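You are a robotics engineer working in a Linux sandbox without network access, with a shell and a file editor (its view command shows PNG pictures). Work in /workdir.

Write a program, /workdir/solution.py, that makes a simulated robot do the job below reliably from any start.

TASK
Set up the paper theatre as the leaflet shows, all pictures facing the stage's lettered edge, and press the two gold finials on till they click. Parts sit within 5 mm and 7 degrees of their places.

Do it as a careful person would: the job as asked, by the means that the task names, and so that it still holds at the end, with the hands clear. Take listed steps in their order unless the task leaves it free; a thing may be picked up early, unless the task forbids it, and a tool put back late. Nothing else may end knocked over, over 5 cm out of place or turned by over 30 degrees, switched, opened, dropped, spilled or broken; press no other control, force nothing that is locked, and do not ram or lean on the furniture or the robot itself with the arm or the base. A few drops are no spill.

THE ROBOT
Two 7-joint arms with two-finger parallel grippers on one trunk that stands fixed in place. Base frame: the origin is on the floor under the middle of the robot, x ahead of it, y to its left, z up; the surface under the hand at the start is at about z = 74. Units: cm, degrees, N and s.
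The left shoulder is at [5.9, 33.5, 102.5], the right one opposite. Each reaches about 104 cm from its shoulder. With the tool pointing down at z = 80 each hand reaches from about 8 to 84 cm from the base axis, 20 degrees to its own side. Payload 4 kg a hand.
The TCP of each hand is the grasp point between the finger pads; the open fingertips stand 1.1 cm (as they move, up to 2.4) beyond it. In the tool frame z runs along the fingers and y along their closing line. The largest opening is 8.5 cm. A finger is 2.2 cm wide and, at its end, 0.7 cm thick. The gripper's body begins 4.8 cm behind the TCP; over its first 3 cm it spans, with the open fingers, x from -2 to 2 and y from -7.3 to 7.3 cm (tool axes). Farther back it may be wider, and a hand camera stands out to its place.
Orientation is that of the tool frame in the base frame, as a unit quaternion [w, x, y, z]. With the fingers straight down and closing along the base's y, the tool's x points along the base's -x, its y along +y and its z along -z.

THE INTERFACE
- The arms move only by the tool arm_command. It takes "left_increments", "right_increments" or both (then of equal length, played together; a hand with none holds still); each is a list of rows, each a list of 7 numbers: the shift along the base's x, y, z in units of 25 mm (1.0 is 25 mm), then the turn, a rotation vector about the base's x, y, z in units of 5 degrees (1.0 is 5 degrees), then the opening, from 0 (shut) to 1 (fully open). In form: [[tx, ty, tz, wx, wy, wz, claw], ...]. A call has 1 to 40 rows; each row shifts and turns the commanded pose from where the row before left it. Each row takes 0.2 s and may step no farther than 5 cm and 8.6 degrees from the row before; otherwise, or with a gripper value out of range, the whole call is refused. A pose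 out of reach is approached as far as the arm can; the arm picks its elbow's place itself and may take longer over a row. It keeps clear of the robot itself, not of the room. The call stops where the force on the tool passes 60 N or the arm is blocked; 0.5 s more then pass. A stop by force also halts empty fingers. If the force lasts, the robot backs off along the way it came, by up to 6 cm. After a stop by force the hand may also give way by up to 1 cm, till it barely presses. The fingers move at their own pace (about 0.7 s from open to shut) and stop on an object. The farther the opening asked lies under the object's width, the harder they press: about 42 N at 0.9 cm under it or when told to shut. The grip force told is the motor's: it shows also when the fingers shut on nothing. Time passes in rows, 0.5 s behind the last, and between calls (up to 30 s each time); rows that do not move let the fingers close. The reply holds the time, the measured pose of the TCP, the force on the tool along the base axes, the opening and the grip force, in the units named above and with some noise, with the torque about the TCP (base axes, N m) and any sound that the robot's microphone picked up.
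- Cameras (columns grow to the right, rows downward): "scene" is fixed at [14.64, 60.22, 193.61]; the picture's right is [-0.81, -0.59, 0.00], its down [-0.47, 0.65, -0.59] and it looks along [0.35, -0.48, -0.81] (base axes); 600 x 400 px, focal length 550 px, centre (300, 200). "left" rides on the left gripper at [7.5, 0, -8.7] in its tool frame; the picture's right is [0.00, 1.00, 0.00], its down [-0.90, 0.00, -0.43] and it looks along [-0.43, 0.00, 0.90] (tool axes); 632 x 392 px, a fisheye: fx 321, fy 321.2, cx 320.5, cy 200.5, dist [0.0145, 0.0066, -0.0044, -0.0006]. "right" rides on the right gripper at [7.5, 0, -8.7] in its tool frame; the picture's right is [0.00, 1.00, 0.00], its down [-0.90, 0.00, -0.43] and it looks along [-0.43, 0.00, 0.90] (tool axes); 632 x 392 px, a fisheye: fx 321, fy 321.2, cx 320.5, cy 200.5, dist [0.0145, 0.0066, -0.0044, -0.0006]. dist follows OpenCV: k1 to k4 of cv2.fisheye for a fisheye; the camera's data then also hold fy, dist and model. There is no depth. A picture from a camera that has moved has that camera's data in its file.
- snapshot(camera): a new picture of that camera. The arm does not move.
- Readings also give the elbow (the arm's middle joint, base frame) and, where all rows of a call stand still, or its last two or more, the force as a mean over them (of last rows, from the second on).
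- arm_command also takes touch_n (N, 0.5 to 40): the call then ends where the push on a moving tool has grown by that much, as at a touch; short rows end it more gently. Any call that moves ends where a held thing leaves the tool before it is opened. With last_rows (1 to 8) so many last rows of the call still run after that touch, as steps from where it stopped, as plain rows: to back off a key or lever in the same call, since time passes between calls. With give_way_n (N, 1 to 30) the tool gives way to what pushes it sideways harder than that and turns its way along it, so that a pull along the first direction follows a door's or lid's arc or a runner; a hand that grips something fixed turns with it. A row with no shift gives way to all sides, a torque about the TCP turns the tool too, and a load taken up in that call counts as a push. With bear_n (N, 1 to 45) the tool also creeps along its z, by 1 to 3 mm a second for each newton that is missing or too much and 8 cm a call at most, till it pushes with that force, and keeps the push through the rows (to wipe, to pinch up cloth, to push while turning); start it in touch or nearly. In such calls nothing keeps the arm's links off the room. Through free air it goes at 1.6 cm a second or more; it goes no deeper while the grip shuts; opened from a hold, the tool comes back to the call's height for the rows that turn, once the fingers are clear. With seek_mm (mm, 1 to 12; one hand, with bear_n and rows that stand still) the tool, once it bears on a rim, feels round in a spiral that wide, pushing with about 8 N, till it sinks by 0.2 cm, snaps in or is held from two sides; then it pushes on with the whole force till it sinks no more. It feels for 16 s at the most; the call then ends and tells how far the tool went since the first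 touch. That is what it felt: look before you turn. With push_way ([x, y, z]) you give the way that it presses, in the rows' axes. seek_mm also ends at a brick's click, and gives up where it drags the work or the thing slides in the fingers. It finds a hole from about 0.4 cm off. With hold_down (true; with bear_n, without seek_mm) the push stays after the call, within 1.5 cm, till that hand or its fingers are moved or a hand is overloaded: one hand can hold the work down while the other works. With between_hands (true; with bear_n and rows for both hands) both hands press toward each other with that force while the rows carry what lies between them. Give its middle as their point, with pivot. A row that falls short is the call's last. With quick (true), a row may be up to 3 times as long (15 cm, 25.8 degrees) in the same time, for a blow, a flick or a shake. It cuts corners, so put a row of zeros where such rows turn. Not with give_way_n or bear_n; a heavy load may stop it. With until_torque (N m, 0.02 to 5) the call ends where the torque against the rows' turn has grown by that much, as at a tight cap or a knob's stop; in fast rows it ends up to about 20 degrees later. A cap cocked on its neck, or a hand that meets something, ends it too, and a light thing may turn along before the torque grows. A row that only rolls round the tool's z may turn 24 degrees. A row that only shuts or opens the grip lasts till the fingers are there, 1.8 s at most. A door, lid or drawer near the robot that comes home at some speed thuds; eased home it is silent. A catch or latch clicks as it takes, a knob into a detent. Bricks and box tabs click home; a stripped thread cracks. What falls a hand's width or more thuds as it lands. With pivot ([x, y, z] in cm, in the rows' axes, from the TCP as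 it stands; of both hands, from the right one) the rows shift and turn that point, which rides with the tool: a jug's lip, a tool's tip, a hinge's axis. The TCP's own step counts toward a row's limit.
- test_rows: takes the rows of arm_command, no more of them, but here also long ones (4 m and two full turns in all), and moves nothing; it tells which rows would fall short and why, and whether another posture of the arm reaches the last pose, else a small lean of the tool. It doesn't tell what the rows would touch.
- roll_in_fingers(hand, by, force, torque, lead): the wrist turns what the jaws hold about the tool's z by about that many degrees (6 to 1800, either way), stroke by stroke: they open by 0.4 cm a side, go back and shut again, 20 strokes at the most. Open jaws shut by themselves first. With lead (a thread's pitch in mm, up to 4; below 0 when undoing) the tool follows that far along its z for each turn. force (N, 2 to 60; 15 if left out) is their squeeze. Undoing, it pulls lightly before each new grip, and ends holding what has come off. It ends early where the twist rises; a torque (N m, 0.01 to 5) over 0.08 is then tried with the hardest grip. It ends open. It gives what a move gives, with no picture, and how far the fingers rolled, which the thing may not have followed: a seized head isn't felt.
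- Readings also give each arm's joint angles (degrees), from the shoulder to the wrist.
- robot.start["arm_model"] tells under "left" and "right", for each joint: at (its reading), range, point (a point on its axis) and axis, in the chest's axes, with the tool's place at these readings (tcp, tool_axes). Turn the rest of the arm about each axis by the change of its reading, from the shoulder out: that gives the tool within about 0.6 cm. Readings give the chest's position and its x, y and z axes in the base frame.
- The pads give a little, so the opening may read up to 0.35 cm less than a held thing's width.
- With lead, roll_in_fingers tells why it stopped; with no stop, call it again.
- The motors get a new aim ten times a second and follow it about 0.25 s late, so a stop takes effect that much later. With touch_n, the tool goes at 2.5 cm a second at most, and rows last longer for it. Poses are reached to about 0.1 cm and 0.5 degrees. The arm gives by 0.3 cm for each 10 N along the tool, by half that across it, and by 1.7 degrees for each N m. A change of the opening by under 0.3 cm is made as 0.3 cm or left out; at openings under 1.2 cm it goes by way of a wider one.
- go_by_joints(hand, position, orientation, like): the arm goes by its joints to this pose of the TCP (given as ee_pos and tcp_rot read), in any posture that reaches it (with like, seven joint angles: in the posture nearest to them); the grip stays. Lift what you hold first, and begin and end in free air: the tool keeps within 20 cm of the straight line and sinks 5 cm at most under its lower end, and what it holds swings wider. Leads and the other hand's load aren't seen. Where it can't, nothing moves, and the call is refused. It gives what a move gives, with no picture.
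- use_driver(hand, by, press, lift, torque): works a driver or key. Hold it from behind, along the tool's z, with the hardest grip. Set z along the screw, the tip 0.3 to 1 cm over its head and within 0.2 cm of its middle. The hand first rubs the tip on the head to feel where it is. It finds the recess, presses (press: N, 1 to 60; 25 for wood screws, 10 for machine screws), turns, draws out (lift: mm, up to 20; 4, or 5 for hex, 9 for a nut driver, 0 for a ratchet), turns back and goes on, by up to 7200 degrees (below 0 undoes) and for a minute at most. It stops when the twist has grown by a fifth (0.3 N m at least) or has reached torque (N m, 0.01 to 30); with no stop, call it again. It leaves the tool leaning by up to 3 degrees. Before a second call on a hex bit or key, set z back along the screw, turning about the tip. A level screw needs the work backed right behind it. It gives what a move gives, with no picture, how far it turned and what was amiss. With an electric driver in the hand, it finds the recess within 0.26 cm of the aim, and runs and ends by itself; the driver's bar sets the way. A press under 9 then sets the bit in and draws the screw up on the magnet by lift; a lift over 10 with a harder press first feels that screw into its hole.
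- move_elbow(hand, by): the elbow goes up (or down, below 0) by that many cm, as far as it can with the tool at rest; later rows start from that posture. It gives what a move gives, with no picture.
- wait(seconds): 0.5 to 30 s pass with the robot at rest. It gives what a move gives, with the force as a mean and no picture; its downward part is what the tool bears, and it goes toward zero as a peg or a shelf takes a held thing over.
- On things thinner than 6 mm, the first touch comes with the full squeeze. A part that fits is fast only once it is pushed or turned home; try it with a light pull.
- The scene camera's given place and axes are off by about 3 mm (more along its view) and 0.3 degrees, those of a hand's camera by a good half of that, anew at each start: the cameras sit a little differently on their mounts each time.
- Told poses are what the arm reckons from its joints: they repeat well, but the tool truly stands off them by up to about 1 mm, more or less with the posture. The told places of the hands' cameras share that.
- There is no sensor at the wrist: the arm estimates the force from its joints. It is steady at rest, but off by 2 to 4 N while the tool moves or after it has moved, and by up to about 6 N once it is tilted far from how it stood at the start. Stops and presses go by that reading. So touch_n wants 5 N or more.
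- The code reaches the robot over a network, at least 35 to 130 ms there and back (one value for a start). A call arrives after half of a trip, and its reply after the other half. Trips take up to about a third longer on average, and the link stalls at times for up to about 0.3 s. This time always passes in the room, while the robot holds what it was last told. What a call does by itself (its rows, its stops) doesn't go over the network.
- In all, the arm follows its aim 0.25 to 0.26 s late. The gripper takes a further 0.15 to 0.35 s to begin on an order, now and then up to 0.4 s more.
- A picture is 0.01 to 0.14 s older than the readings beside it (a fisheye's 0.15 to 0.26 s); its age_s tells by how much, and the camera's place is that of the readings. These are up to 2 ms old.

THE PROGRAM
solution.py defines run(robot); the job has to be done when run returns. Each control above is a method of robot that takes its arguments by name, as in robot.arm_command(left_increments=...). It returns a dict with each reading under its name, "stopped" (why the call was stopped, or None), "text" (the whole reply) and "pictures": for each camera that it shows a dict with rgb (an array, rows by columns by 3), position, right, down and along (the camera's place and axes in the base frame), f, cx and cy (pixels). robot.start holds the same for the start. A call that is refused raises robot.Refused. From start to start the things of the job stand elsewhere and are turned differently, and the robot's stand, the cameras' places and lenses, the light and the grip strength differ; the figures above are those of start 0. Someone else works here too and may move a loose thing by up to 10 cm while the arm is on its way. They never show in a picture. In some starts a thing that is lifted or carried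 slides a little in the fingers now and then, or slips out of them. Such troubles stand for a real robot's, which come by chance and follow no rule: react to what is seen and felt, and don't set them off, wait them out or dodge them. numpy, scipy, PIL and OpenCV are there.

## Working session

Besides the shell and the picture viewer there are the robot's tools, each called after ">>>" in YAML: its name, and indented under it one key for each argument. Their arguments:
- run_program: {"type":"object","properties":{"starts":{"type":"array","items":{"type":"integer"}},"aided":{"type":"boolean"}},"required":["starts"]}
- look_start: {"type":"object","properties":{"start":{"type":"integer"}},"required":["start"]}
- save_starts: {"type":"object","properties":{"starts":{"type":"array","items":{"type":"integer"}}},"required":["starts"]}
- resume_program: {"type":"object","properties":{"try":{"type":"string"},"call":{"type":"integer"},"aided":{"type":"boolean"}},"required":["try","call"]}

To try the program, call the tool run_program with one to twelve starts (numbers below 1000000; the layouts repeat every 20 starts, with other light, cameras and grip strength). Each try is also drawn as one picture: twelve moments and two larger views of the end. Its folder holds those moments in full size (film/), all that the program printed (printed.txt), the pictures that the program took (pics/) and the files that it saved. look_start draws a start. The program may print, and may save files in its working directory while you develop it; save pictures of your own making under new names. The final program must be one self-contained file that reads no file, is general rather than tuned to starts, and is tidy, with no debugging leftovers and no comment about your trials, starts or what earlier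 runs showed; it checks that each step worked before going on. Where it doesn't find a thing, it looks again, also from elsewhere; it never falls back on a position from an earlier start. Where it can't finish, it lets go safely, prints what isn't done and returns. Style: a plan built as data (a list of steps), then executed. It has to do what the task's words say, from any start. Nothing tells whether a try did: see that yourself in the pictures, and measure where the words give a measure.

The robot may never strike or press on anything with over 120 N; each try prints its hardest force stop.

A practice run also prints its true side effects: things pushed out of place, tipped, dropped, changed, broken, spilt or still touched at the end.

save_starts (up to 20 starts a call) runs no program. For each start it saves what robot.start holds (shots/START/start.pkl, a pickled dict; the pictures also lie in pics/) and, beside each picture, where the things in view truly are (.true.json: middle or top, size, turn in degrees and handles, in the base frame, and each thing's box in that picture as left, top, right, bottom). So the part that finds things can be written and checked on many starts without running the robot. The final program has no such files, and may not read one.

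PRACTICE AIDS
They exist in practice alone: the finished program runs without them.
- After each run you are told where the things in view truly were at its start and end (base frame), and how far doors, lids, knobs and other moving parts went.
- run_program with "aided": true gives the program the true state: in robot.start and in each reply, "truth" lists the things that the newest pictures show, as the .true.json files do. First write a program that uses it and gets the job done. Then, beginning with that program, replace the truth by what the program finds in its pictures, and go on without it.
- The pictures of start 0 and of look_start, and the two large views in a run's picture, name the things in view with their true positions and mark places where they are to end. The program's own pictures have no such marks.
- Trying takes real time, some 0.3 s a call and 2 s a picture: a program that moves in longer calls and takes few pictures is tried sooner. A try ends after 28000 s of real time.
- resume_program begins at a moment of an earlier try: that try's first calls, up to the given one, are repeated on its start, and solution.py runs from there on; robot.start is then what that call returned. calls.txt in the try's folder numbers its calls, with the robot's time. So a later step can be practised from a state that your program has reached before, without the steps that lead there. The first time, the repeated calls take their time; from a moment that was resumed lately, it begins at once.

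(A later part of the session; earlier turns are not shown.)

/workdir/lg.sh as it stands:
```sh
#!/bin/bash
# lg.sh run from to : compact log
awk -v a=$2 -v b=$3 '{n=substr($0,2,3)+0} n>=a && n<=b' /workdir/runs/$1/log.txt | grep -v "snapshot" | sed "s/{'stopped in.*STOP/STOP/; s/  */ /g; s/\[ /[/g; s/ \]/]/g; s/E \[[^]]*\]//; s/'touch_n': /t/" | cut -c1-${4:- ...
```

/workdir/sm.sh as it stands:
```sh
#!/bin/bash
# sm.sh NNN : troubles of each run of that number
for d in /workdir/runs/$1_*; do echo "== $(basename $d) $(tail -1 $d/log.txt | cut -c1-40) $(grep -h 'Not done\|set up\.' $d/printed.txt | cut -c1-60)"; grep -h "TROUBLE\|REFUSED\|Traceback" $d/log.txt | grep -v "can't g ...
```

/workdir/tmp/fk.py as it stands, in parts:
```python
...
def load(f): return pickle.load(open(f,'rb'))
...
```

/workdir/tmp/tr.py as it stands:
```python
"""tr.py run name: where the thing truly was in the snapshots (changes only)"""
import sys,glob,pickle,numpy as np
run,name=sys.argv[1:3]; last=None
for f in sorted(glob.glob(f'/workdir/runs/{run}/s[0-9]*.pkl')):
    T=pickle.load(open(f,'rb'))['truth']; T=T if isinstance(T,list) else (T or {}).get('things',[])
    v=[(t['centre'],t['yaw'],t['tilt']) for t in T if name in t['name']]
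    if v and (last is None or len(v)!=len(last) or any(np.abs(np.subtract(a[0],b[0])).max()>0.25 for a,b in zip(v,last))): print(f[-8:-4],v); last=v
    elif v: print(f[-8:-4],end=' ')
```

```bash
cd /workdir && ./lg.sh 033_start177 278 345 170 | grep -v "measure_fallen\|gold_balls\|measure_finial\|find_slabs\|find_room" | head -70; cat tmp/why.py
```

```text
[278 635] fit check_unmoved slab share 0.92 n 344 moved [0.03 0.04 0.] [0. 0. 0.] at [61.89 -32.82 75.6] -79.1 
[279 637] arm_ r 4 {t12} [65.36 -32.81 89.9 -79.18 -14.79 -0.15] F [0.6 0.4 -0.4] op 2.58 0.1  
[280 639] arm_ r 1 [65.38 -32.86 89.92 -79.18 -15.11 -0.12] F [0.1 0.5 -0.6] op 1.41 34.4  
[281 640] arm_ r 3 [65.34 -32.86 92. -79.02 -14.95 -0.11] F [1.3 0.3 -1.9] op 1.41 34.9  
[282 641] arm_ r 3 [65.32 -32.82 96.01 -79.09 -15.12 -0.11] F [1.7 0.3 -0.9] op 1.41 34.8  
[283 643] go_b r 0 J [-10. 49. -16. 52. -4. 80. 86.] LIKEOFF [68.25 -28.37 95.64 -93.24 -15.19 -0.19] F [0.6 3.1 0.1] op 0.0 28.3  {'stopped (right hand)': 'the held thin
[284 645] arm_ r 1 [68.28 -28.62 95.58 -93.49 -15.04 -0.22] F [1. 2.1 -0.1] op 0.99 0.0  
[284 645] TROUBLE the first post slipped out of the fingers
[285 647] arm_ r 8 {t20} [68.27 -28.61 100.62 -93.34 -14.96 -0.11] F [-0.1 0.9 0.3] op 0.99 0.0  
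[286 652] go_b r 0 J [16. 21. -3. 82. 3. 72. 161.] [52.03 -18.95 103.95 -0. 5.04 0.] F [1.7 1. 0.6] op 0.99 0.1  
[287 654] arm_ r 1 [52.01 -18.95 104.02 -0.01 5.04 -0.11] F [1.9 0.6 0.5] op 8.51 0.1  
[288 656] arm_ l 10 [52.03 17. 104.01 -0.12 4.93 -0.22] F [0.3 0.4 -0.6] op 1.48 0.1  
[289 658] arm_ l 1 [52.02 17.01 104.02 -0.01 4.93 -0.23] F [0.2 0.3 -0.4] op 8.51 0.1  
[294 660] STEP 12 set_part right first post cpu 119
[295 667] arm_ l 10 [39.95 39.94 105.02 60.26 -0.26 0.02] F [1. -1.2 0.] op 8.51 0.1  
[296 669] go_b r 0 J [-13. 40. -31. 72. 20. 73. 162.] [60.39 -29.53 95.31 0.23 0.11 0.11] F [0.9 0.3 -1.7] op 8.51 0.1  
[299 674] go_b r 0 J [16. 55. -2. 35. 2. 89. 163.] [69.34 -14.19 95.32 0.23 0.11 0.11] F [1.3 0. -1.2] op 8.51 0.0  
[302 676] arm_ r 3 [69.33 -14.19 96.77 0.23 0.11 0.11] F [1.7 -0.6 -1.9] op 8.51 0.0  
[303 694] go_b r 0 J [-5. 56. 16. 30. -14. 94. -166.] [71.73 -43.14 96.85 0.23 0.11 -0.] F [1.4 0.5 -1.2] op 8.51 0.0  
[304 695] arm_ r 3 [71.77 -43.22 95.37 0.23 0.11 -0.] F [1.5 0.5 -1.4] op 8.51 0.1  
[307 710] go_b r 0 J [-9. 56. -1. 34. -19. 93. 98.] [71.43 -32.08 97.24 -89.89 -20.03 -0.15] F [1.2 -0.1 0.4] op 8.51 0.1  
[310 738] arm_ r 15 [61.7 -33.44 83.49 -89.88 -40.13 0.13] F [0. 1.3 1.] op 8.51 0.0  
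[313 742] arm_ r 7 [59.49 -25.27 86.24 -89.68 -0.16 0.] F [2.1 0.1 -1.5] op 8.51 0.0  
[315 743] fit find_fallen first post share 0.74 n 500 moved [-0. -0.05 0.03] [0.04 0.04 -8.91] at [71.25 -12.73 76.38] 166.5 [(315, [72.3, -31.3, 83.9], -79.0, 0), (315, 
[316 746] arm_ r 1 [59.49 -25.28 86.23 -89.68 0.32 0.16] F [1.7 0.4 -0.5] op 2.55 0.3  
[317 748] arm_ r 5 [69.67 -19.62 82.58 -103.48 -0.28 -1.09] F [1.4 -0.7 -0.9] op 2.55 0.0  
[319 749] fit check_unmoved first post share 0.67 n 82 moved [-0.04 0.16 -0.] [0. 0. 0.] at [71.25 -12.73 76.22] 166.5 [(319, [72.3, -31.3, 83.9], -79.0, 0), (319, [69.6,
[320 751] arm_ r 4 {t12} [69.64 -19.54 78.56 -103.39 -0.28 -1.09] F [1.2 0.4 -1.8] op 2.55 0.1  
[321 753] arm_ r 9 {t6} [69.78 -19.52 78.01 -103.39 -0.28 -1.09] F [1.3 0.2 0.] op 2.55 0.2  STOP stopped in row 8 (right hand): the force on the tool changed by as much 
[322 754] arm_ r 1 [69.66 -19.58 78.02 -103.48 -0.28 -1.09] F [1.2 -0.3 -0.6] op 2.55 0.0  
[323 755] arm_ r 1 [69.68 -19.57 78.05 -103.9 -0.29 -0.93] F [2. -0.7 0.1] op 1.37 18.1  
[324 756] arm_ r 3 [69.67 -19.52 80.06 -103.97 -0.27 -1.09] F [1.4 1.1 -0.2] op 1.37 17.4  
[325 758] arm_ l 1 [39.99 40. 104.98 60.26 -0.1 0.06] F [0.7 0.1 -1.1] op 2.58 0.1  
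[326 762] arm_ r 3 [69.6 -19.56 81.5 -103.97 -0.27 -1.09] F [2. 0.9 0.3] op 1.37 17.4  
[327 765] go_b r 0 J [13. 8. 3. 92. -0. 80. 70.] [42.2 -26.52 107.75 -99.98 0.24 0.1] F [1.2 0.8 -3.2] op 1.37 17.3  
[328 770] go_b r 0 J [10. 8. 0. 92. -0. 80. -14.] [42.22 -26.52 107.68 175.53 -0.11 -0.12] F [1.3 0.9 -0.9] op 1.37 17.5  
[329 775] go_b r 0 J [3. 54. -2. 111. -79. 92. -15.] [40.01 -0.01 96.96 105. 90.05 -0.06] F [0.7 5.1 3.] op 1.37 17.6  
[331 776] fit hand_over first post share 0.95 n 54 moved [-0.08 0.08 -0.12] [-5.17 -1.33 -0.] at [39.5 1.7 89.82] 0.1 [(331, [72.3, -31.3, 83.9], -79.0, 0), (331, [39.5, 
[332 779] arm_ l 5 [40.01 39.99 114.98 60.1 -0.16 -0.04] F [1.2 0.8 -0.3] op 2.58 0.0  
[333 782] go_b l 0 J [48. -4. -4. 100. 16. 54. 142.] [38.82 3.13 115.04 -20.36 32.99 -4.23] F [0.9 0.4 0.1] op 2.58 0.1  
[334 784] arm_ l 5 [38.87 3.16 109.35 -20.21 32.97 -4.16] F [0.5 -1. 1.2] op 2.58 0.1  
[336 785] fit check_unmoved first post share 0.22 n 23 moved [0.03 -0.35 0.] [0. 0. 0.] at [39.53 1.35 89.85] 0.1 [(336, [72.3, -31.3, 83.9], -79.0, 0), (336, [39.5, 1.8,
[336 785] TROUBLE the first post has moved
[337 791] arm_ r 8 {t20} [40.33 0.09 107.35 104.32 88.53 -0.22] F [1.3 1.6 -0.5] op 1.37 17.8  STOP stopped in row 8 (right hand): the force on the tool changed by as muc
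[337 791] TROUBLE the right hand has no free way
[337 791] STEP 12 set_part right first post cpu 150
[337 791] TROUBLE the left hand has no free way
[338 794] arm_ r 8 {t20} [40.33 0.08 108.36 104.31 87.71 -0.35] F [2.4 3.5 -14.4] op 1.37 18.1  
[338 794] TROUBLE the right hand has no free way
[338 794] STEP 12 set_part right first post cpu 150
[338 794] TROUBLE the left hand has no free way
[338 794] TROUBLE the right hand has no free way
[338 794] STEP 12 set_part right first post cpu 151
[338 794] TROUBLE the left hand has no free way
[338 794] TROUBLE the right hand has no free way
[338 794] STEP 12 set_part right first post cpu 152
[338 794] TROUBLE the left hand has no free way
[338 794] TROUBLE the right hand has no free way
[338 794] TROUBLE the right hand has no free way
[339 832] arm_ r 40 {t6} [40.3 0.08 88.67 104.32 88.2 -0.06] F [0.8 3.6 1.7] op 1.37 18.0  
[340 836] arm_ r 29 {t6} [40.29 0.07 83.47 104.32 88.2 -0.06] F [2.5 4.6 1.8] op 1.37 17.9  STOP stopped in row 13 (right hand): the force on the tool changed by as much 
[341 837] arm_ r 1 [40.3 0.07 83.47 104.32 88.2 -0.06] F [2.6 4.5 1.6] op 2.55 0.1  {'heard': 'thud'} 
[342 842] arm_ r 8 {t20} [40.25 0.11 95.53 104.32 88.2 -0.06] F [1.8 2.9 1.7] op 2.55 0.0  
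[343 847] go_b l 0 J [-11. 6. 2. 99. -0. 75. 132.] [40. 40.08 104.94 60. -0.1 0.06] F [0.5 0. 1.3] op 2.58 0.1  
[344 848] arm_ r 3 [40.26 0.11 96.95 104.32 88.2 -0.06] F [1.2 4.5 1.4] op 2.55 0.0  
[345 856] go_b r 0 J [-8. 4. -3. 102. 0. 74. 125.] [38.98 -35.98 104.99 -60.1 0.26 0.02] F [1.5 1.3 0.] op 2.55 0.0  
[345 856] END cpu 250
def why(rig,arm,goal,most=3):
    P=Planner(arm,rig.obstacles(arm),arm.opening,arm.load_points()); c=arm.chain; ob=P.obstacles
    print('from',aim_of(arm.tool),'J',np.degrees(arm.joints).round(),'clear',round(P.clearance(arm.tool),2),'link',round(ob.link_room(c.forward(arm.joints)[1]),1),'to',aim_of(goal),'clear',round(P.clearance(goal),2),'spare',round(c.spare(goal),1))
    for tw in TWISTS[:most]:
        q=c.posture(goal,tw); print('  twist',tw,None if q is None else (np.degrees(q).round(),round(c.room(q)),round(ob.link_room(c.forward(q)[1]),1)))
    q=P.posture(goal,8)
    if q is None: return
    s=''
    for up in (0,):
        for out,back in detours(aim_of(arm.tool),aim_of(goal)):
            a=P.glide(arm.joints,out,min(TIGHT,P.clearance(arm.tool)-.05),ROOMY); b=P.glide(q,back,TIGHT,ROOMY)
            s+='x' if not a and not b else 'o' if not a else 'b' if not b else 's' if c.spare(b[0][-1])<1.5 else 'Y' if P.can_leap(a[1],b[1]) else 'l'
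        s+=' '
    print('  ',s)
```

View /workdir/runs/033_start177/film.png

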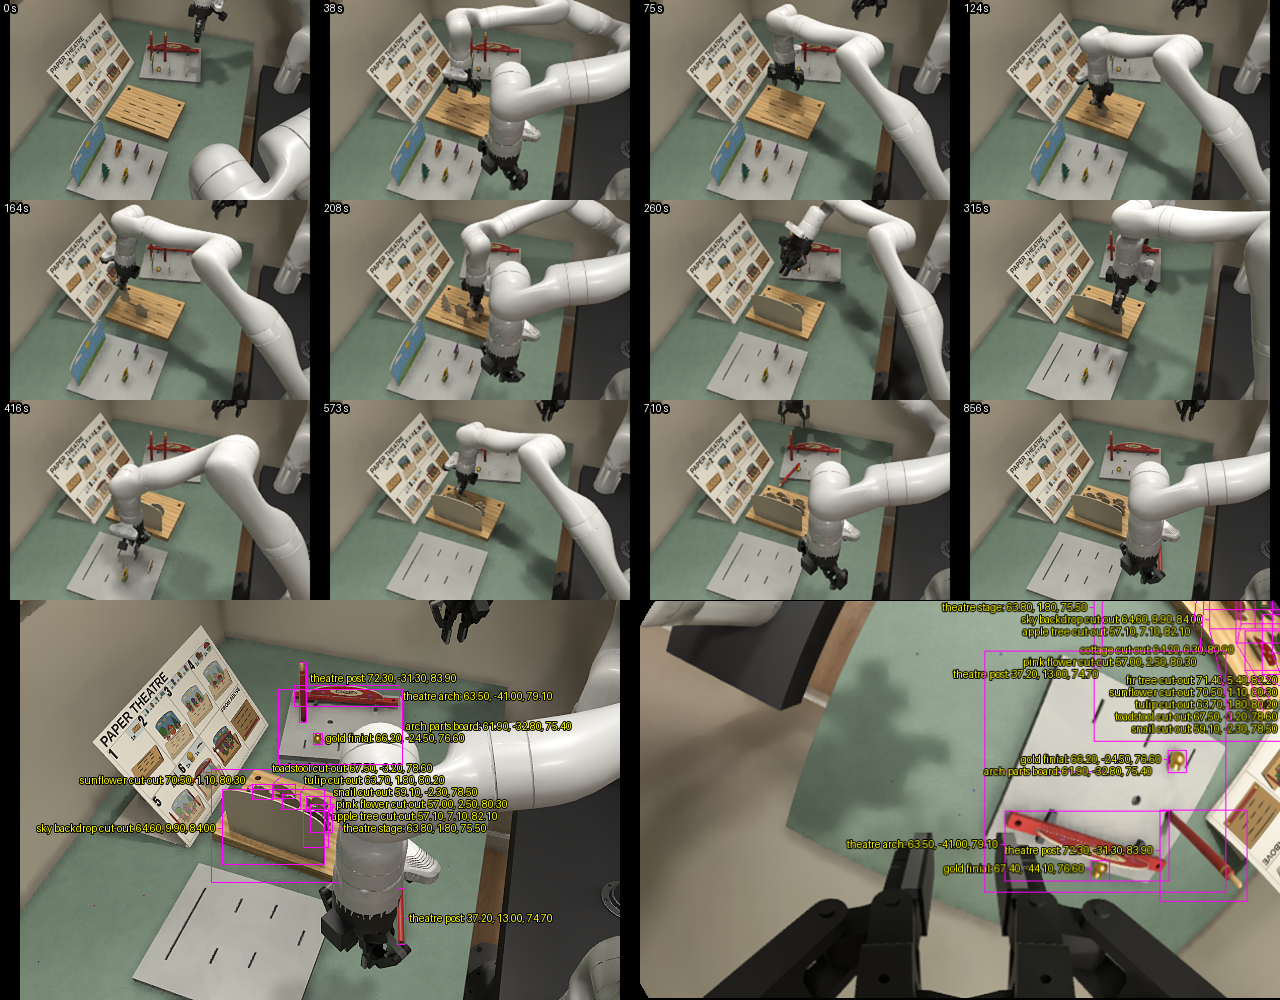

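```bash
cd /workdir && ./sm.sh 033 | grep -A12 "start176" | cut -c1-120 | sed -n 2,12p; n=$(grep -m1 "first post slipped" runs/033_start176/log.txt | cut -c2-4); ./lg.sh 033_start176 $((n-2)) 490 150 | grep -v "measure_fallen\|gold_balls\|measure_finial\|find_slabs\|find_room" | awk 'NR<6 || NR>18' | head -60
```

```text
[192   372] TROUBLE the toadstool slipped out of the fingers
[225   476] TROUBLE the toadstool has moved
[262   564] TROUBLE the fingers missed the toadstool
[363   804] TROUBLE the first post slipped out of the fingers
[407   906] TROUBLE the right hand has no free way
[425   956] TROUBLE the right hand has no free way
[443  1006] TROUBLE the right hand has no free way
[461  1055] TROUBLE the right hand has no free way
[479  1105] TROUBLE the right hand has no free way
[483  1115] TROUBLE the first post slipped out of the fingers
== 033_start177 [345   856] END cpu 250 Not done: set the first post; set the second post; see how t
[361 801] arm_ r 3 [65.37 -34.82 91.97 -99.98 -0.24 -0.1] F [-0.1 -1.4 -0.9] op 1.4 26.4  
[362 803] arm_ r 12 [56.47 -19.83 96.04 -90.81 0.24 0.24] F [-1. -2.5 -1.5] op 0.0 21.5  STOP stopped in row 7 (right hand): the held thing left the t
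[363 804] arm_ r 1 [56.48 -19.81 96.05 -90.65 0.08 0.24] F [-0.8 -1.9 -1.8] op 1.0 0.0  
[363 804] TROUBLE the first post slipped out of the fingers
[364 807] arm_ r 8 {t20} [56.49 -19.8 100.53 -90.65 0.08 0.24] F [-0.4 -2.2 -1.9] op 1.0 0.1  
[392 877] go_b r 0 J [60. 41. 2. 108. 40. 59. -148.] [38.69 -13.2 83.4 119.48 -40.12 0.03] F [-0.4 -1.6 -1.1] op 8.48 0.0  
[394 878] fit find_fallen first post share 0.88 n 584 moved [-0.01 0.04 0.01] [0.15 -0.02 -9.59] at [53.47 -28.99 77.24] -155.8 [(394, [72.5, -33.7, 8
[395 882] arm_ r 1 [38.74 -13.18 83.41 119.57 -40.03 -0.04] F [-1.6 -2. -1.] op 2.56 0.1  
[396 887] go_b r 0 J [8. 41. -1. 93. -12. 54. -70.] [50.67 -20.8 81.82 111.96 11.35 5.59] F [0.6 -1.5 -1.6] op 2.56 0.1  
[398 888] fit check_unmoved first post share 0.89 n 102 moved [-0.02 -0.02 0.] [0. 0. 0.] at [53.48 -28.99 77.23] -155.8 [(398, [72.5, -33.7, 83.9], -
[399 890] arm_ r 4 {t12} [49.96 -20.13 77.87 111.97 11.28 5.69] F [0.6 -0.9 0.3] op 2.56 0.1  
[400 893] arm_ r 9 {t6} [49.83 -20.02 76.71 111.95 11.25 5.53] F [-0.5 -4. 2.4] op 2.56 0.2  
[401 894] arm_ r 1 [49.85 -19.98 76.69 112.09 11.26 5.94] F [-0.2 -2.4 2.9] op 1.36 18.2  
[402 895] arm_ r 3 [49.77 -19.98 78.66 111.98 11.32 5.85] F [-0.1 -0.7 -1.3] op 1.36 18.7  
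[403 897] arm_ l 1 [40.05 40.04 104.99 60.1 0. 0.] F [0.1 2.8 1.6] op 2.64 0.2  
[404 898] arm_ r 3 [49.86 -20.02 82.65 111.98 11.38 5.75] F [0.8 -1.5 -0.9] op 1.36 18.8  
[405 905] go_b r 0 J [3. 56. -1. 116. -84. 94. 36.] [40. 0.01 96.98 95.81 95.6 -43.23] F [-1. -3.1 -0.4] op 1.36 17.9  
[407 906] fit hand_over first post share 0.65 n 56 moved [0.04 0.05 0.08] [0.28 0.14 0.] at [46.58 -0.82 90.03] 165.0 [(407, [72.5, -33.7, 83.9], -80.
[407 906] TROUBLE the right hand has no free way
[408 912] arm_ r 8 {t20} [39.95 0.01 109.02 95.86 95.45 -43.19] F [0.3 -4.1 -0.4] op 1.36 18.5  
[409 914] arm_ r 4 [39.97 0.01 118.03 95.91 95.5 -43.27] F [-0.4 -4.1 0.6] op 1.36 18.0  
[410 919] go_b r 0 J [1. 8. 4. 92. -0. 80. 4.] [42.85 -33.97 107.77 -178.4 0.23 -0.] F [-1.2 -1.6 -0.4] op 1.36 18.5  
[411 926] go_b r 0 J [-5. 8. -4. 92. 1. 80. 125.] [42.83 -33.94 107.69 -56.05 0.15 0.21] F [-0.9 -2.4 0.1] op 1.36 18.2  
[412 928] go_b r 0 J [-7. 3. -2. 79. 0. 98. 125.] [38.94 -36.02 117.99 -60. 0.11 -0.2] F [0.8 -1.4 -0.4] op 1.36 18.6  
[413 929] arm_ r 5 [38.99 -36. 105.01 -60. 0.14 0.21] F [0. -1. 0.2] op 1.36 18.7  
[414 932] arm_ l 10 [51.95 16.96 104. -0.11 4.93 0.] F [1.5 0.2 0.] op 2.64 0.1  
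[415 934] arm_ l 1 [51.94 16.97 103.99 -0.11 4.93 0.] F [1.5 0.2 0.1] op 8.52 0.0  
[418 935] STEP 12 set_part right first post cpu 92
[419 940] arm_ l 10 [39.94 40.05 105.01 60.26 0.14 -0.21] F [0.8 0.8 0.1] op 8.52 0.1  
[420 942] arm_ l 1 [39.95 40.03 105. 60.26 0.14 -0.21] F [0.9 0.7 0.1] op 2.64 0.1  
[421 944] go_b r 0 J [-5. 8. -4. 92. 1. 80. 124.] [42.86 -34.07 107.79 -56.87 0.21 -0.15] F [0. -2.1 -2.2] op 1.36 18.1  
[422 949] go_b r 0 J [1. 8. 4. 92. -0. 80. 36.] [42.83 -34.11 107.7 -146.65 0.11 -0.03] F [-0.4 -1.4 -2.] op 1.36 18.2  
[423 955] go_b r 0 J [3. 56. -1. 116. -84. 94. 35.] [40.03 0.02 97.02 96.01 95.4 -43.08] F [-2.4 -3.6 -1.3] op 1.36 18.1  
[425 956] fit hand_over first post share 0.64 n 58 moved [-0. 0.02 0.09] [0.09 0.14 0.] at [46.52 -0.81 90.1] 165.2 [(425, [72.5, -33.7, 83.9], -80.0,
[425 956] TROUBLE the right hand has no free way
[426 962] arm_ r 8 {t20} [39.99 -0.01 109.01 96.11 95.29 -43.26] F [-0.2 -4.7 -0.9] op 1.36 18.3  
[427 964] arm_ r 4 [39.91 -0.06 117.99 96.01 95.4 -43.08] F [-0.7 -3.1 -0.7] op 1.36 18.3  
[428 969] go_b r 0 J [1. 8. 2. 92. -0. 80. 4.] [42.88 -33.78 107.78 -178.17 -0.11 0.12] F [0. -1.1 0.6] op 1.36 18.3  
[429 976] go_b r 0 J [-5. 8. -4. 92. 1. 80. 125.] [42.8 -33.79 107.7 -55.95 -0. 0.] F [-1.1 -2. 0.4] op 1.36 18.4  
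[430 978] go_b r 0 J [-8. 3. -2. 79. 0. 98. 125.] [38.96 -36.03 118.02 -60.1 -0.26 -0.02] F [0.5 -0.8 -1.2] op 1.36 18.3  
[431 979] arm_ r 5 [38.99 -35.91 104.99 -60. 0.1 0.06] F [-0.5 -0.9 -0.6] op 1.36 18.5  
[432 982] arm_ l 10 [52.01 16.93 103.97 -0.11 4.81 0.] F [0.1 1.8 0.3] op 2.64 0.3  
[433 984] arm_ l 1 [52. 16.95 103.98 -0.11 4.81 0.] F [0. 1.7 0.2] op 8.48 0.0  
[436 985] STEP 12 set_part right first post cpu 97
[437 990] arm_ l 10 [39.92 40.05 105.02 60. 0.02 0.26] F [-0.1 -1.2 0.1] op 8.48 0.1  
[438 992] arm_ l 1 [39.93 40.05 105.01 60. 0.02 0.26] F [-0.1 -1.2 0.1] op 2.64 0.0  
[439 994] go_b r 0 J [-5. 8. -4. 92. 1. 80. 124.] [42.84 -34.19 107.74 -57.23 0.16 -0.3] F [-1.6 -1.3 -2.3] op 1.36 18.5  
[440 999] go_b r 0 J [1. 8. 4. 92. -1. 80. 36.] [42.81 -34.23 107.76 -146.76 -0.14 -0.08] F [-1.2 -0.5 -0.3] op 1.36 17.9  
[441 1004] go_b r 0 J [3. 56. -1. 116. -84. 94. 35.] [39.95 -0.04 97. 95.82 95.61 -42.72] F [-0.5 -3.7 0.2] op 1.36 18.2  
[443 1006] fit hand_over first post share 0.62 n 55 moved [-0.02 -0.25 0.08] [-0.58 -0.13 -0.] at [46.42 -0.6 90.1] 165.1 [(443, [72.5, -33.7, 83.9], 
[443 1006] TROUBLE the right hand has no free way
[444 1011] arm_ r 8 {t20} [39.97 0.02 109.04 95.91 95.51 -42.9] F [-0.1 -2.7 0.3] op 1.36 18.8  
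[445 1013] arm_ r 4 [39.91 0.05 117.99 95.77 95.57 -42.79] F [-1.1 -2. -0.8] op 1.36 18.5  
[446 1018] go_b r 0 J [-1. 8. 1. 92. -0. 80. 3.] [42.78 -33.78 107.77 -178.28 -0.23 -0.11] F [-0.4 -1.8 0.4] op 1.36 17.9  
[447 1026] go_b r 0 J [-3. 8. -2. 92. 0. 80. 125.] [42.79 -33.76 107.71 -55.95 -0.21 0.15] F [-0.2 -1. -1.1] op 1.36 17.7  
[448 1027] go_b r 0 J [-5. 3. -0. 79. 0. 98. 125.] [39.07 -36.04 118.01 -60. 0.11 -0.2] F [-1.2 -1.6 1.1] op 1.36 18.7  
[449 1029] arm_ r 5 [38.94 -36. 104.99 -60. -0.06 0.1] F [-0.8 -1.7 -0.6] op 1.36 18.4  
[450 1032] arm_ l 10 [52.03 16.94 103.95 -0.23 5.04 0.01] F [-0.4 0.9 -1.3] op 2.64 0.0  
[451 1033] arm_ l 1 [52.02 16.96 103.97 -0.23 5.04 0.01] F [-0.4 0.9 -1.2] op 8.52 0.2  
[454 1034] STEP 12 set_part right first post cpu 101
```

```bash
cd /workdir && n=$(grep -m1 "second post slipped" runs/033_start174/log.txt | cut -c2-4); ./lg.sh 033_start174 $((n-6)) $((n+105)) 175 | grep -v "measure_fallen\|gold_balls\|measure_finial\|find_slabs\|find_room\|go_b" | grep -v "op 8.[45]" | head -60; python3 tmp/tr.py 033_start174 post | sed 's/^\([0-9]\{4\} \)*\([0-9]\{4\} \[\)/\2/' | cut -c1-130 | head -20
```

```text
[234 411] fit check_unmoved slab share 0.82 n 292 moved [0.02 -0.04 0.] [0. 0. 0.] at [63.27 -30.6 75.6] -94.3 
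[235 414] arm_ r 4 {t12} [73.62 -31.78 89.84 -54.22 14.85 -0.01] F [1.1 0.7 0.4] op 2.64 0.0  
[236 415] arm_ r 1 [73.63 -31.77 89.86 -54.22 14.85 -0.01] F [1.2 0.7 0.6] op 1.4 37.1  
[237 416] arm_ r 3 [73.62 -31.76 91.93 -54.22 14.85 -0.01] F [-0.3 1.4 -2.8] op 1.4 36.7  
[238 418] arm_ r 21 [73.61 -31.71 102.07 -54.08 14.85 0.23] F [-1.1 -0.4 -1.7] op 0.0 26.6  STOP stopped in row 4 (right hand): the held thing left the tool; the commanded pos
[239 419] arm_ r 1 [73.62 -31.7 102.06 -54.1 14.9 0.13] F [-1.7 -0.4 -0.6] op 1.0 0.0  
[239 419] TROUBLE the second post slipped out of the fingers
[240 421] arm_ r 9 [51.98 -19.02 103.98 0.11 5.16 -0.01] F [0.2 1.3 -0.1] op 1.0 0.1  
[242 426] arm_ l 10 [51.97 16.98 103.93 -0.01 5.04 -0.11] F [0.3 1.4 -1.7] op 1.48 0.0  
[248 430] STEP 13 set_part right second post cpu 38
[267 480] fit find_fallen second post share 0.87 n 471 moved [0.03 0.01 0.01] [0.05 -0.07 17.43] at [73.61 -31.93 74.48] -109.2 [(267, [74.8, -31.1, 83.9], -103.0, 8), (267, [
[268 485] arm_ r 1 [63.18 -25.3 84.2 -150. -20.01 0.11] F [0.5 -0.7 -0.9] op 2.64 0.1  
[269 486] arm_ r 4 [55.11 -25.3 84.2 -150. -20.01 0.11] F [0.6 -0.5 0.5] op 2.64 0.1  
[271 498] arm_ r 6 [74.66 -30.84 93.79 30.73 7.18 -1.14] F [-1.9 -0.2 -0.8] op 2.64 0.0  
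[273 499] fit check_unmoved second post share 0.78 n 83 moved [-0.09 0.03 0.] [0. 0. 0.] at [73.66 -31.86 74.47] -109.2 [(273, [74.8, -31.1, 83.9], -103.0, 8), (273, [54.8, -1
[274 501] arm_ r 4 {t12} [75.17 -30.7 89.8 30.73 7.04 -1.22] F [-0.3 -0.9 1.2] op 2.64 0.0  
[275 502] arm_ r 1 [75.18 -30.7 89.82 30.26 7.19 -1.11] F [-0.2 -1.2 1.4] op 1.4 36.7  
[276 503] arm_ r 3 [75.18 -30.67 91.93 30.26 7.19 -1.11] F [2.2 0.2 -2.9] op 1.4 36.9  
[277 506] arm_ r 8 [59.14 -30.64 95.87 30.26 7.19 -1.11] F [2.9 1. -1.5] op 1.4 37.0  
[281 523] fit measure second post share 0.71 n 45 moved [0.12 0.01 0.] [-0. -0.94 0.] at [35.98 -10.09 85.58] 179.9 [(281, [36.2, -10.2, 95.0], -174.0, 0), (281, [54.8, -10.4,
[283 528] arm_ r 10 [53.3 14.54 93.44 -7.24 15.76 0.42] F [0.3 -0.8 -0.6] op 1.4 37.0  
[285 529] fit track slab share 0.76 n 778 moved [-0.11 0.03 0.] [0. 0. 0.] at [61.94 2.51 77.] -87.2 
[286 531] arm_ r 4 [53.33 14.63 92.87 -7.24 15.76 0.42] F [1.9 0.5 -0.6] op 1.4 36.8  
[287 532] arm_ r 11 {t8} [53.36 14.65 92.32 -7.24 15.76 0.42] F [1.3 0.6 -0.6] op 1.4 36.6  STOP stopped in row 6 (right hand): the force on the tool changed by as much as was
[288 537] arm_ r 18 {t12} [53.36 14.58 90.22 -7.24 15.76 0.42] F [-0.1 -0.7 -1.1] op 1.4 36.8  STOP stopped in row 18 (right hand): the force on the tool changed by as much as
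[289 538] arm_ r 1 [53.36 14.58 90.21 -7.24 15.76 0.42] F [0. -0.3 -2.1] op 2.64 0.0  
[290 542] arm_ r 19 [52.37 4.83 93.82 -7. -0.01 0.11] F [0.2 -0.8 1.6] op 2.64 0.1  
[292 543] fit track slab share 0.68 n 473 moved [-0.01 0. 0.] [0. 0. 0.] at [61.94 2.52 77.] -87.2 
[292 543] fit measure second post share 0.79 n 65 moved [-0.06 0.01 -0.16] [-0.5 -0.45 0.] at [53.49 14.67 74.64] -87.2 [(292, [53.6, 14.6, 84.3], -141.0, 0), (292, [54.9, -10
[292 543] STEP 14 sight_posts right cpu 66
[293 545] arm_ r 5 [52.29 -7.02 95.83 -6.86 19.73 0.03] F [0.1 1.5 -0.1] op 2.64 0.1  
[296 550] arm_ r 15 [57.94 -23.82 92.54 -7. -0.02 0.34] F [0.1 -1.9 -1.4] op 2.64 0.0  
[298 551] fit track slab share 0.77 n 567 moved [0.03 0.02 0.] [0. 0. 0.15] at [61.96 2.49 77.] -87.0 
[298 551] fit measure first post share 0.80 n 130 moved [-0.03 0.06 -0.01] [-0.01 -0.14 0.] at [54.83 -10.37 74.79] -87.0 [(298, [53.6, 14.6, 84.3], -141.0, 0), (298, [54.9, -
[299 555] arm_ r 17 [50.23 13.29 95.83 -7.13 19.97 -0.14] F [-1.4 -0.4 -2.4] op 2.64 0.0  
[302 560] arm_ r 16 [60.67 4.22 92.74 22.96 -0.02 -0.11] F [0.8 -0.3 -1.6] op 2.64 0.1  
[304 561] fit track slab share 0.70 n 708 moved [-0.03 -0. 0.] [0. 0. -0.] at [61.95 2.52 77.] -87.0 
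[304 561] fit measure second post share 0.75 n 124 moved [-0.03 0.1 0.01] [0.21 -0.2 -0.] at [53.56 14.63 74.81] -87.0 [(304, [53.6, 14.6, 84.3], -141.0, 0), (304, [54.9, -10.
[304 561] STEP 15 set_part right arch cpu 66
[305 562] arm_ r 1 [60.67 4.23 92.78 22.96 -0.02 -0.11] F [0.8 -0.3 -1.7] op 1.56 0.1  
[307 572] arm_ r 3 [57.81 -35.58 87.17 -124.1 20.08 -0.23] F [1.3 -1.1 1.1] op 1.56 0.1  
[309 573] fit track slab share 0.90 n 241 moved [0. 0.01 0.] [0. 0. 0.02] at [63.26 -30.62 75.6] -93.9 
[309 573] fit measure arch share 0.95 n 221 moved [-0.01 0.06 -0.02] [0.7 -0. 0.04] at [62.7 -38.97 76.78] 176.2 [(309, [62.8, -39.0, 79.1], 176.0, 0)]
[310 578] arm_ r 14 [62.68 -38.99 84.84 176.21 -0.14 0.91] F [0.8 -0.2 -1.8] op 1.56 0.1  
[312 578] fit check_unmoved slab share 0.97 n 64 moved [0.06 -0. 0.] [0. 0. 0.] at [63.25 -30.68 75.6] -93.9 
[313 581] arm_ r 4 {t12} [62.68 -38.91 80.76 176.22 -0.03 0.92] F [-0.5 0.5 -0.2] op 1.56 0.1  
[314 582] arm_ r 1 [62.69 -38.91 80.78 176.22 -0.03 0.92] F [-0.6 0.6 0.3] op 0.28 31.9  
[315 583] arm_ r 3 [62.65 -38.92 82.77 176.22 -0.03 0.92] F [0.6 -0.3 -1.9] op 0.28 32.1  
[316 587] arm_ r 7 [62.65 -38.96 102.84 176.22 -0.03 0.92] F [-1.2 0.7 -1.] op 0.28 31.3  
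[318 592] arm_ r 3 [54.12 2.1 98.74 -86.76 0.16 -0.] F [1.4 1.6 0.2] op 0.28 32.2  
[320 593] fit track slab share 0.77 n 924 moved [0.02 -0.03 0.] [0. 0. -0.15] at [61.93 2.5 77.] -87.2 
[321 594] arm_ r 4 [54.11 2.18 98.14 -87.25 -0. 0.] F [0.4 0.4 0.7] op 0.28 31.3  
[322 597] arm_ r 11 {t8} [54.15 2.21 95.55 -87.25 -0. 0.] F [0.2 -0.6 0.1] op 0.28 31.7  
[323 598] arm_ r 1 [54.15 2.22 95.55 -87.25 -0. 0.] F [-0.4 -0.8 -0.4] op 1.48 0.0  
[324 602] arm_ r 11 [39. -2.71 101.54 -87.23 -20.2 0.16] F [1.1 -1. 0.5] op 1.48 0.1  
[326 602] fit track slab share 0.82 n 758 moved [0.01 -0.04 0.] [0. 0. 0.02] at [61.89 2.49 77.] -87.1 
[326 602] fit measure arch share 0.69 n 125 moved [-0.07 0.03 -0.11] [-1.46 0.26 0.22] at [54.07 2.17 91.49] -86.9 [(326, [54.2, 2.1, 93.9], -87.0, 0)]
[326 602] STEP 16 press_finial right first finial cpu 72
[334 614] arm_ r 1 [57.17 -34.3 82.33 -87.12 -19.87 0.01] F [0.1 -0.4 -0.2] op 3.35 0.0  
[335 615] arm_ r 3 [57.19 -34.28 85.25 -87.12 -19.87 0.01] F [1.7 -3.2 -0.7] op 3.35 0.1  
0004 [([74.0, -32.0, 83.9], -94.0, 0), ([67.0, -31.5, 83.9], -94.0, 0)]
0221 [([73.8, -31.9, 83.9], -94.0, 0), ([54.7, -10.3, 87.5], -47.0, 0)]
0228 [([73.8, -31.9, 83.9], -94.0, 0), ([54.8, -10.4, 84.3], -49.0, 0)]
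0245 [([74.8, -31.1, 83.9], -103.0, 8), ([54.8, -10.4, 84.3], -49.0, 0)]
0281 [([36.2, -10.2, 95.0], -174.0, 0), ([54.8, -10.4, 84.3], -49.0, 0)]
0285 [([53.6, 14.5, 87.5], -141.0, 1), ([54.8, -10.4, 84.3], -49.0, 0)]
0292 [([53.6, 14.6, 84.3], -141.0, 0), ([54.9, -10.4, 84.3], -49.0, 0)]
0504 [([53.8, 14.6, 84.3], -141.0, 2), ([55.8, -11.0, 86.4], -45.0, 12)]
0528 [([53.7, 14.8, 84.3], -144.0, 2), ([54.2, -10.7, 86.5], -50.0, 6)]
0531 0535 0538 0541 0544 0549 0551 0552 0556 0559 0562 0565 0568 0571 0576 0578 0579 0583 0586 0589 0592 0595 0598 0603 0605 0606 
```

```bash
cd /workdir && ./sm.sh 033 | grep -A6 "start174" | cut -c1-100 | sed -n 2,6p;  python3 tmp/tr.py 033_start174 finial | sed 's/^\([0-9]\{4\} \)*\([0-9]\{4\} \[\)/\2/' | cut -c1-110 | head -24; python3 tmp/tr.py 033_start174 "theatre arch" | sed 's/^\([0-9]\{4\} \)*\([0-9]\{4\} \[\)/\2/' | cut -c1-110 | head;  ./lg.sh 033_start174 470 506 190 | grep -v "measure_fallen\|gold_balls\|measure_finial\|find_slabs\|find_room" | head -40
```

```text
[239   419] TROUBLE the second post slipped out of the fingers
[414   767] TROUBLE the second finial slipped out of the fingers
[465   879] TROUBLE the second finial slipped out of the fingers
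[544  1049] TROUBLE the first finial isn't seen in its place
[571  1087] TROUBLE the arch isn't seen in its place
0004 [([58.8, -28.6, 76.6], 136.0, 95), ([87.3, -35.3, 75.0], 118.0, 90)]
0027 [([87.3, -35.3, 75.0], 118.0, 90)]
0030 [([58.8, -28.6, 76.6], 136.0, 95), ([87.3, -35.3, 75.0], 118.0, 90)]
0037 [([87.3, -35.3, 75.0], 118.0, 90)]
0053 [([58.8, -28.6, 76.6], 136.0, 95), ([87.3, -35.3, 75.0], 118.0, 90)]
0056 [([87.3, -35.3, 75.0], 118.0, 90)]
0071 [([58.8, -28.6, 76.6], 136.0, 95), ([87.3, -35.3, 75.0], 118.0, 90)]
0096 [([87.3, -35.3, 75.0], 118.0, 90)]
0105 [([58.8, -28.6, 76.6], 136.0, 95), ([87.3, -35.3, 75.0], 118.0, 90)]
0115 [([87.3, -35.3, 75.0], 118.0, 90)]
0142 [([58.8, -28.6, 76.6], 136.0, 95), ([87.3, -35.3, 75.0], 118.0, 90)]
0174 [([87.3, -35.3, 75.0], 118.0, 90)]
0193 [([58.8, -28.6, 76.6], 136.0, 95), ([87.3, -35.3, 75.0], 118.0, 90)]
0196 [([87.3, -35.3, 75.0], 118.0, 90)]
0208 [([58.7, -28.6, 76.6], 137.0, 95), ([87.3, -35.3, 75.0], 118.0, 90)]
0221 [([87.3, -35.3, 75.0], 118.0, 90)]
0231 [([58.7, -28.6, 76.6], 137.0, 95), ([87.3, -35.3, 75.0], 118.0, 90)]
0354 [([32.1, -28.2, 75.3], -3.0, 0), ([87.3, -35.3, 75.0], 118.0, 90)]
0367 [([54.9, -12.2, 96.1], -60.0, 0), ([87.3, -35.3, 75.0], 118.0, 90)]
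0377 [([54.8, -10.4, 93.9], -60.0, 0), ([87.3, -35.3, 75.0], 118.0, 90)]
0401 [([54.8, -10.4, 93.9], -60.0, 0), ([31.9, -28.0, 75.3], 129.0, 0)]
0420 [([54.8, -10.4, 93.9], -60.0, 0), ([43.5, -12.9, 75.0], 33.0, 80)]
0452 [([54.8, -10.4, 93.9], -60.0, 0), ([32.0, -27.9, 75.3], -40.0, 0)]
0472 [([54.8, -10.4, 93.9], -60.0, 0), ([51.5, -13.5, 75.0], -54.0, 95)]
0004 [([62.9, -39.0, 79.1], 176.0, 0)]
0320 [([54.1, 2.3, 97.2], -87.0, 0)]
0326 [([54.2, 2.1, 93.9], -87.0, 0)]
0504 [([56.0, 2.5, 94.9], -83.0, 11)]
0528 [([54.1, 2.7, 95.0], -89.0, 5)]
0531 0535 0538 0541 0544 0549 0551 0552 0556 0559 0562 0565 0568 0571 0576 0578 0579 0583 0586 0589 0592 0595 
[470 894] arm_ l 10 [51.92 16.96 104.02 -0.13 5.27 -0.22] F [-0.7 0.3 -1.2] op 8.48 0.0  
[475 896] STEP 17 press_finial right second finial cpu 107
[476 903] arm_ l 10 [40.02 40.02 105.08 60. 0.21 0.14] F [-0.8 -0.5 -0.1] op 8.48 0.0  
[477 905] arm_ r 7 [48.42 -8.78 84.94 -0. 0. -0.11] F [-1.7 -0.4 -1.] op 8.53 0.1  
[480 909] arm_ r 12 [55.06 -21.84 80.25 -0. 0. -0.11] F [0.4 -1.4 1.2] op 8.53 0.0  
[483 916] arm_ r 1 [55.04 -21.83 80.26 -0. 0. -0.11] F [0.5 -1.4 1.2] op 3.44 0.0  
[484 918] arm_ r 8 [39.01 -21.82 80.75 -0. 0.11 -0.11] F [0.3 0.8 0.4] op 3.44 0.0  
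[485 935] go_b r 0 J [32. 28. 4. 127. -12. 18. -154.] [38.03 -13.77 80.71 44.01 7.94 -0.24] F [-1.1 -0.6 -0.2] op 3.44 0.1  
[486 936] arm_ r 6 [51.08 -13.77 80.78 43.58 8.12 0.22] F [-1. -0.9 -1.] op 3.44 0.0  
[488 937] fit check_unmoved second finial share 0.97 n 38 moved [0.05 0. 0.] [0. 0. 0.] at [51.25 -13.58 75.01] 39.0 [(488, [55.2, -10.3, 93.9], -60.0, 1), (488, [51.5, -13.5, 75.0], -54.0, 
[489 940] arm_ r 3 {t12} [51.03 -13.75 76.72 43.58 8.12 0.22] F [1. -0.3 1.3] op 3.44 0.1  
[490 941] arm_ r 1 [51.03 -13.74 76.72 43.51 7.83 -0.16] F [0.8 0.1 1.2] op 2.12 36.5  
[491 942] arm_ r 3 [51.1 -13.73 78.77 43.4 7.94 -0.2] F [-0.8 -0.9 -2.1] op 2.12 37.3  
[492 947] arm_ r 8 [43.09 -13.7 82.22 43.51 7.83 -0.16] F [1.6 -0.7 -2.4] op 2.12 36.9  
[493 961] go_b r 0 J [6. 23. -18. 132. 16. 27. 119.] [33.46 -22.64 82.22 -24.13 -0. 0.] F [0. 0.4 0.5] op 2.12 36.9  
[494 966] go_b r 0 J [-12. 69. -18. 83. -12. 96. 156.] [33.46 -22.64 82.22 -23.77 -71.99 0.13] F [-0.5 -2.7 3.9] op 2.12 37.0  
[495 967] arm_ r 3 [33.48 -22.7 78.24 -24.15 -72. -0.14] F [1. -2.5 2.2] op 2.12 36.4  
[496 968] arm_ r 5 {t8} [33.51 -22.62 76.43 -24.15 -71.84 -0.11] F [-0.1 -3.2 9.] op 2.12 36.8  STOP stopped in row 5 (right hand): the force on the tool changed by as much as was asked; the
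[497 970] arm_ r 1 [33.51 -22.62 76.42 -23.99 -71.84 -0.13] F [1.5 -2.7 5.9] op 2.84 0.1  
[498 971] arm_ r 2 [33.43 -22.65 78.46 -24.15 -71.84 -0.11] F [1. -2. 2.1] op 2.84 0.0  
[499 972] arm_ r 1 [33.43 -22.65 78.48 -24.17 -71.91 -0.12] F [0.9 -2. 2.2] op 8.53 0.1  
[500 975] arm_ r 7 [33.39 -22.65 98.5 -23.99 -71.84 -0.13] F [0.5 -2.7 2.7] op 8.53 0.1  
[501 978] go_b r 0 J [26. 7. -2. 83. 0. 90. 128.] [38.41 -16.14 113.49 -24.35 0.25 -0.06] F [-1. -1.2 -2.3] op 8.53 0.0  
[502 980] arm_ r 10 [38.33 -16.15 81.61 -24.35 0.16 -0.2] F [0.6 -2.1 0.6] op 8.53 0.2  
[505 983] arm_ r 8 [41.55 -24.28 77.98 -24.45 -40.16 0.29] F [0. -0.8 2.1] op 8.53 0.1  
```

```bash
cd /workdir && python3 - <<'E'
import pickle,glob
for c in list(range(470,510)):
    try: T=pickle.load(open(f'runs/033_start174/s{c:04d}.pkl','rb'))['truth']
    except: continue
    T=T if isinstance(T,list) else T.get('things',[])
    print(c,[(t['name'][-6:],t['centre'],t['tilt']) for t in T if any(k in t['name'] for k in ('post','theatre arch','finial'))])
E
grep -n "^\[ *\(49[2-5]\|50[0-2]\|48[4-6]\) " runs/033_start174/log.txt | grep -o "^[0-9]*:\[[0-9 ]*\] [a-z_]*\|E \[[^]]*\].*" | paste - - | cut -c1-120; ls runs/033_start174/film
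```

```text
472 [('e post', [53.6, 14.5, 84.3], 0), ('e post', [54.8, -10.4, 84.3], 0), ('e arch', [54.2, 2.1, 93.9], 0), ('finial', [54.8, -10.4, 93.9], 0), ('finial', [51.5, -13.5, 75.0], 95)]
474 [('e post', [53.6, 14.5, 84.3], 0), ('e post', [54.8, -10.4, 84.3], 0), ('e arch', [54.2, 2.1, 93.9], 0), ('finial', [54.8, -10.4, 93.9], 0), ('finial', [51.5, -13.5, 75.0], 95)]
475 [('e post', [53.6, 14.5, 84.3], 0), ('e post', [54.8, -10.4, 84.3], 0), ('e arch', [54.2, 2.1, 93.9], 0), ('finial', [54.8, -10.4, 93.9], 0), ('finial', [51.5, -13.5, 75.0], 95)]
479 [('e post', [53.6, 14.5, 84.3], 0), ('e post', [54.8, -10.4, 84.3], 0), ('e arch', [54.2, 2.1, 93.9], 0), ('finial', [54.8, -10.4, 93.9], 0), ('finial', [51.5, -13.5, 75.0], 95)]
482 [('e post', [53.6, 14.5, 84.3], 0), ('e post', [54.8, -10.4, 84.3], 0), ('e arch', [54.2, 2.1, 93.9], 0), ('finial', [54.8, -10.4, 93.9], 0), ('finial', [51.5, -13.5, 75.0], 95)]
488 [('e post', [53.7, 14.6, 84.3], 0), ('e post', [55.0, -10.4, 84.3], 1), ('e arch', [54.4, 2.2, 94.0], 1), ('finial', [55.2, -10.3, 93.9], 1), ('finial', [51.5, -13.5, 75.0], 95)]
504 [('e post', [53.8, 14.6, 84.3], 2), ('e post', [55.8, -11.0, 86.4], 12), ('e arch', [56.0, 2.5, 94.9], 11), ('finial', [57.6, -9.9, 95.8], 12), ('finial', [32.5, -22.6, 75.3], 0)]
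507 [('e post', [53.8, 14.6, 84.3], 2), ('e post', [55.8, -11.0, 86.4], 12), ('e arch', [56.0, 2.5, 94.9], 11), ('finial', [57.6, -9.9, 95.8], 12), ('finial', [32.5, -22.6, 75.3], 0)]
605:[484   918] arm_	E [ 26. -29. 139.]   
606:[485   935] go_b	E [ 23. -23. 140.]   
607:[486   936] arm_	E [ 30. -24. 136.]   
613:[492   947] arm_	E [ 24. -24. 139.]   
614:[493   961] go_b	E [ 23. -32. 141.]   
615:[494   966] go_b	E [ 44. -42. 118.]   
616:[495   967] arm_	E [ 45. -42. 114.]   
621:[500   975] arm_	E [ 38. -42. 129.]   
622:[501   978] go_b	E [ 11. -31. 144.]   
623:[502   980] arm_	E [ 24. -24. 139.]   
00_0s.png
01_38s.png
02_100s.png
03_150s.png
04_242s.png
05_337s.png
06_529s.png
07_732s.png
08_872s.png
09_1014s.png
10_1174s.png
11_1285s.png
```

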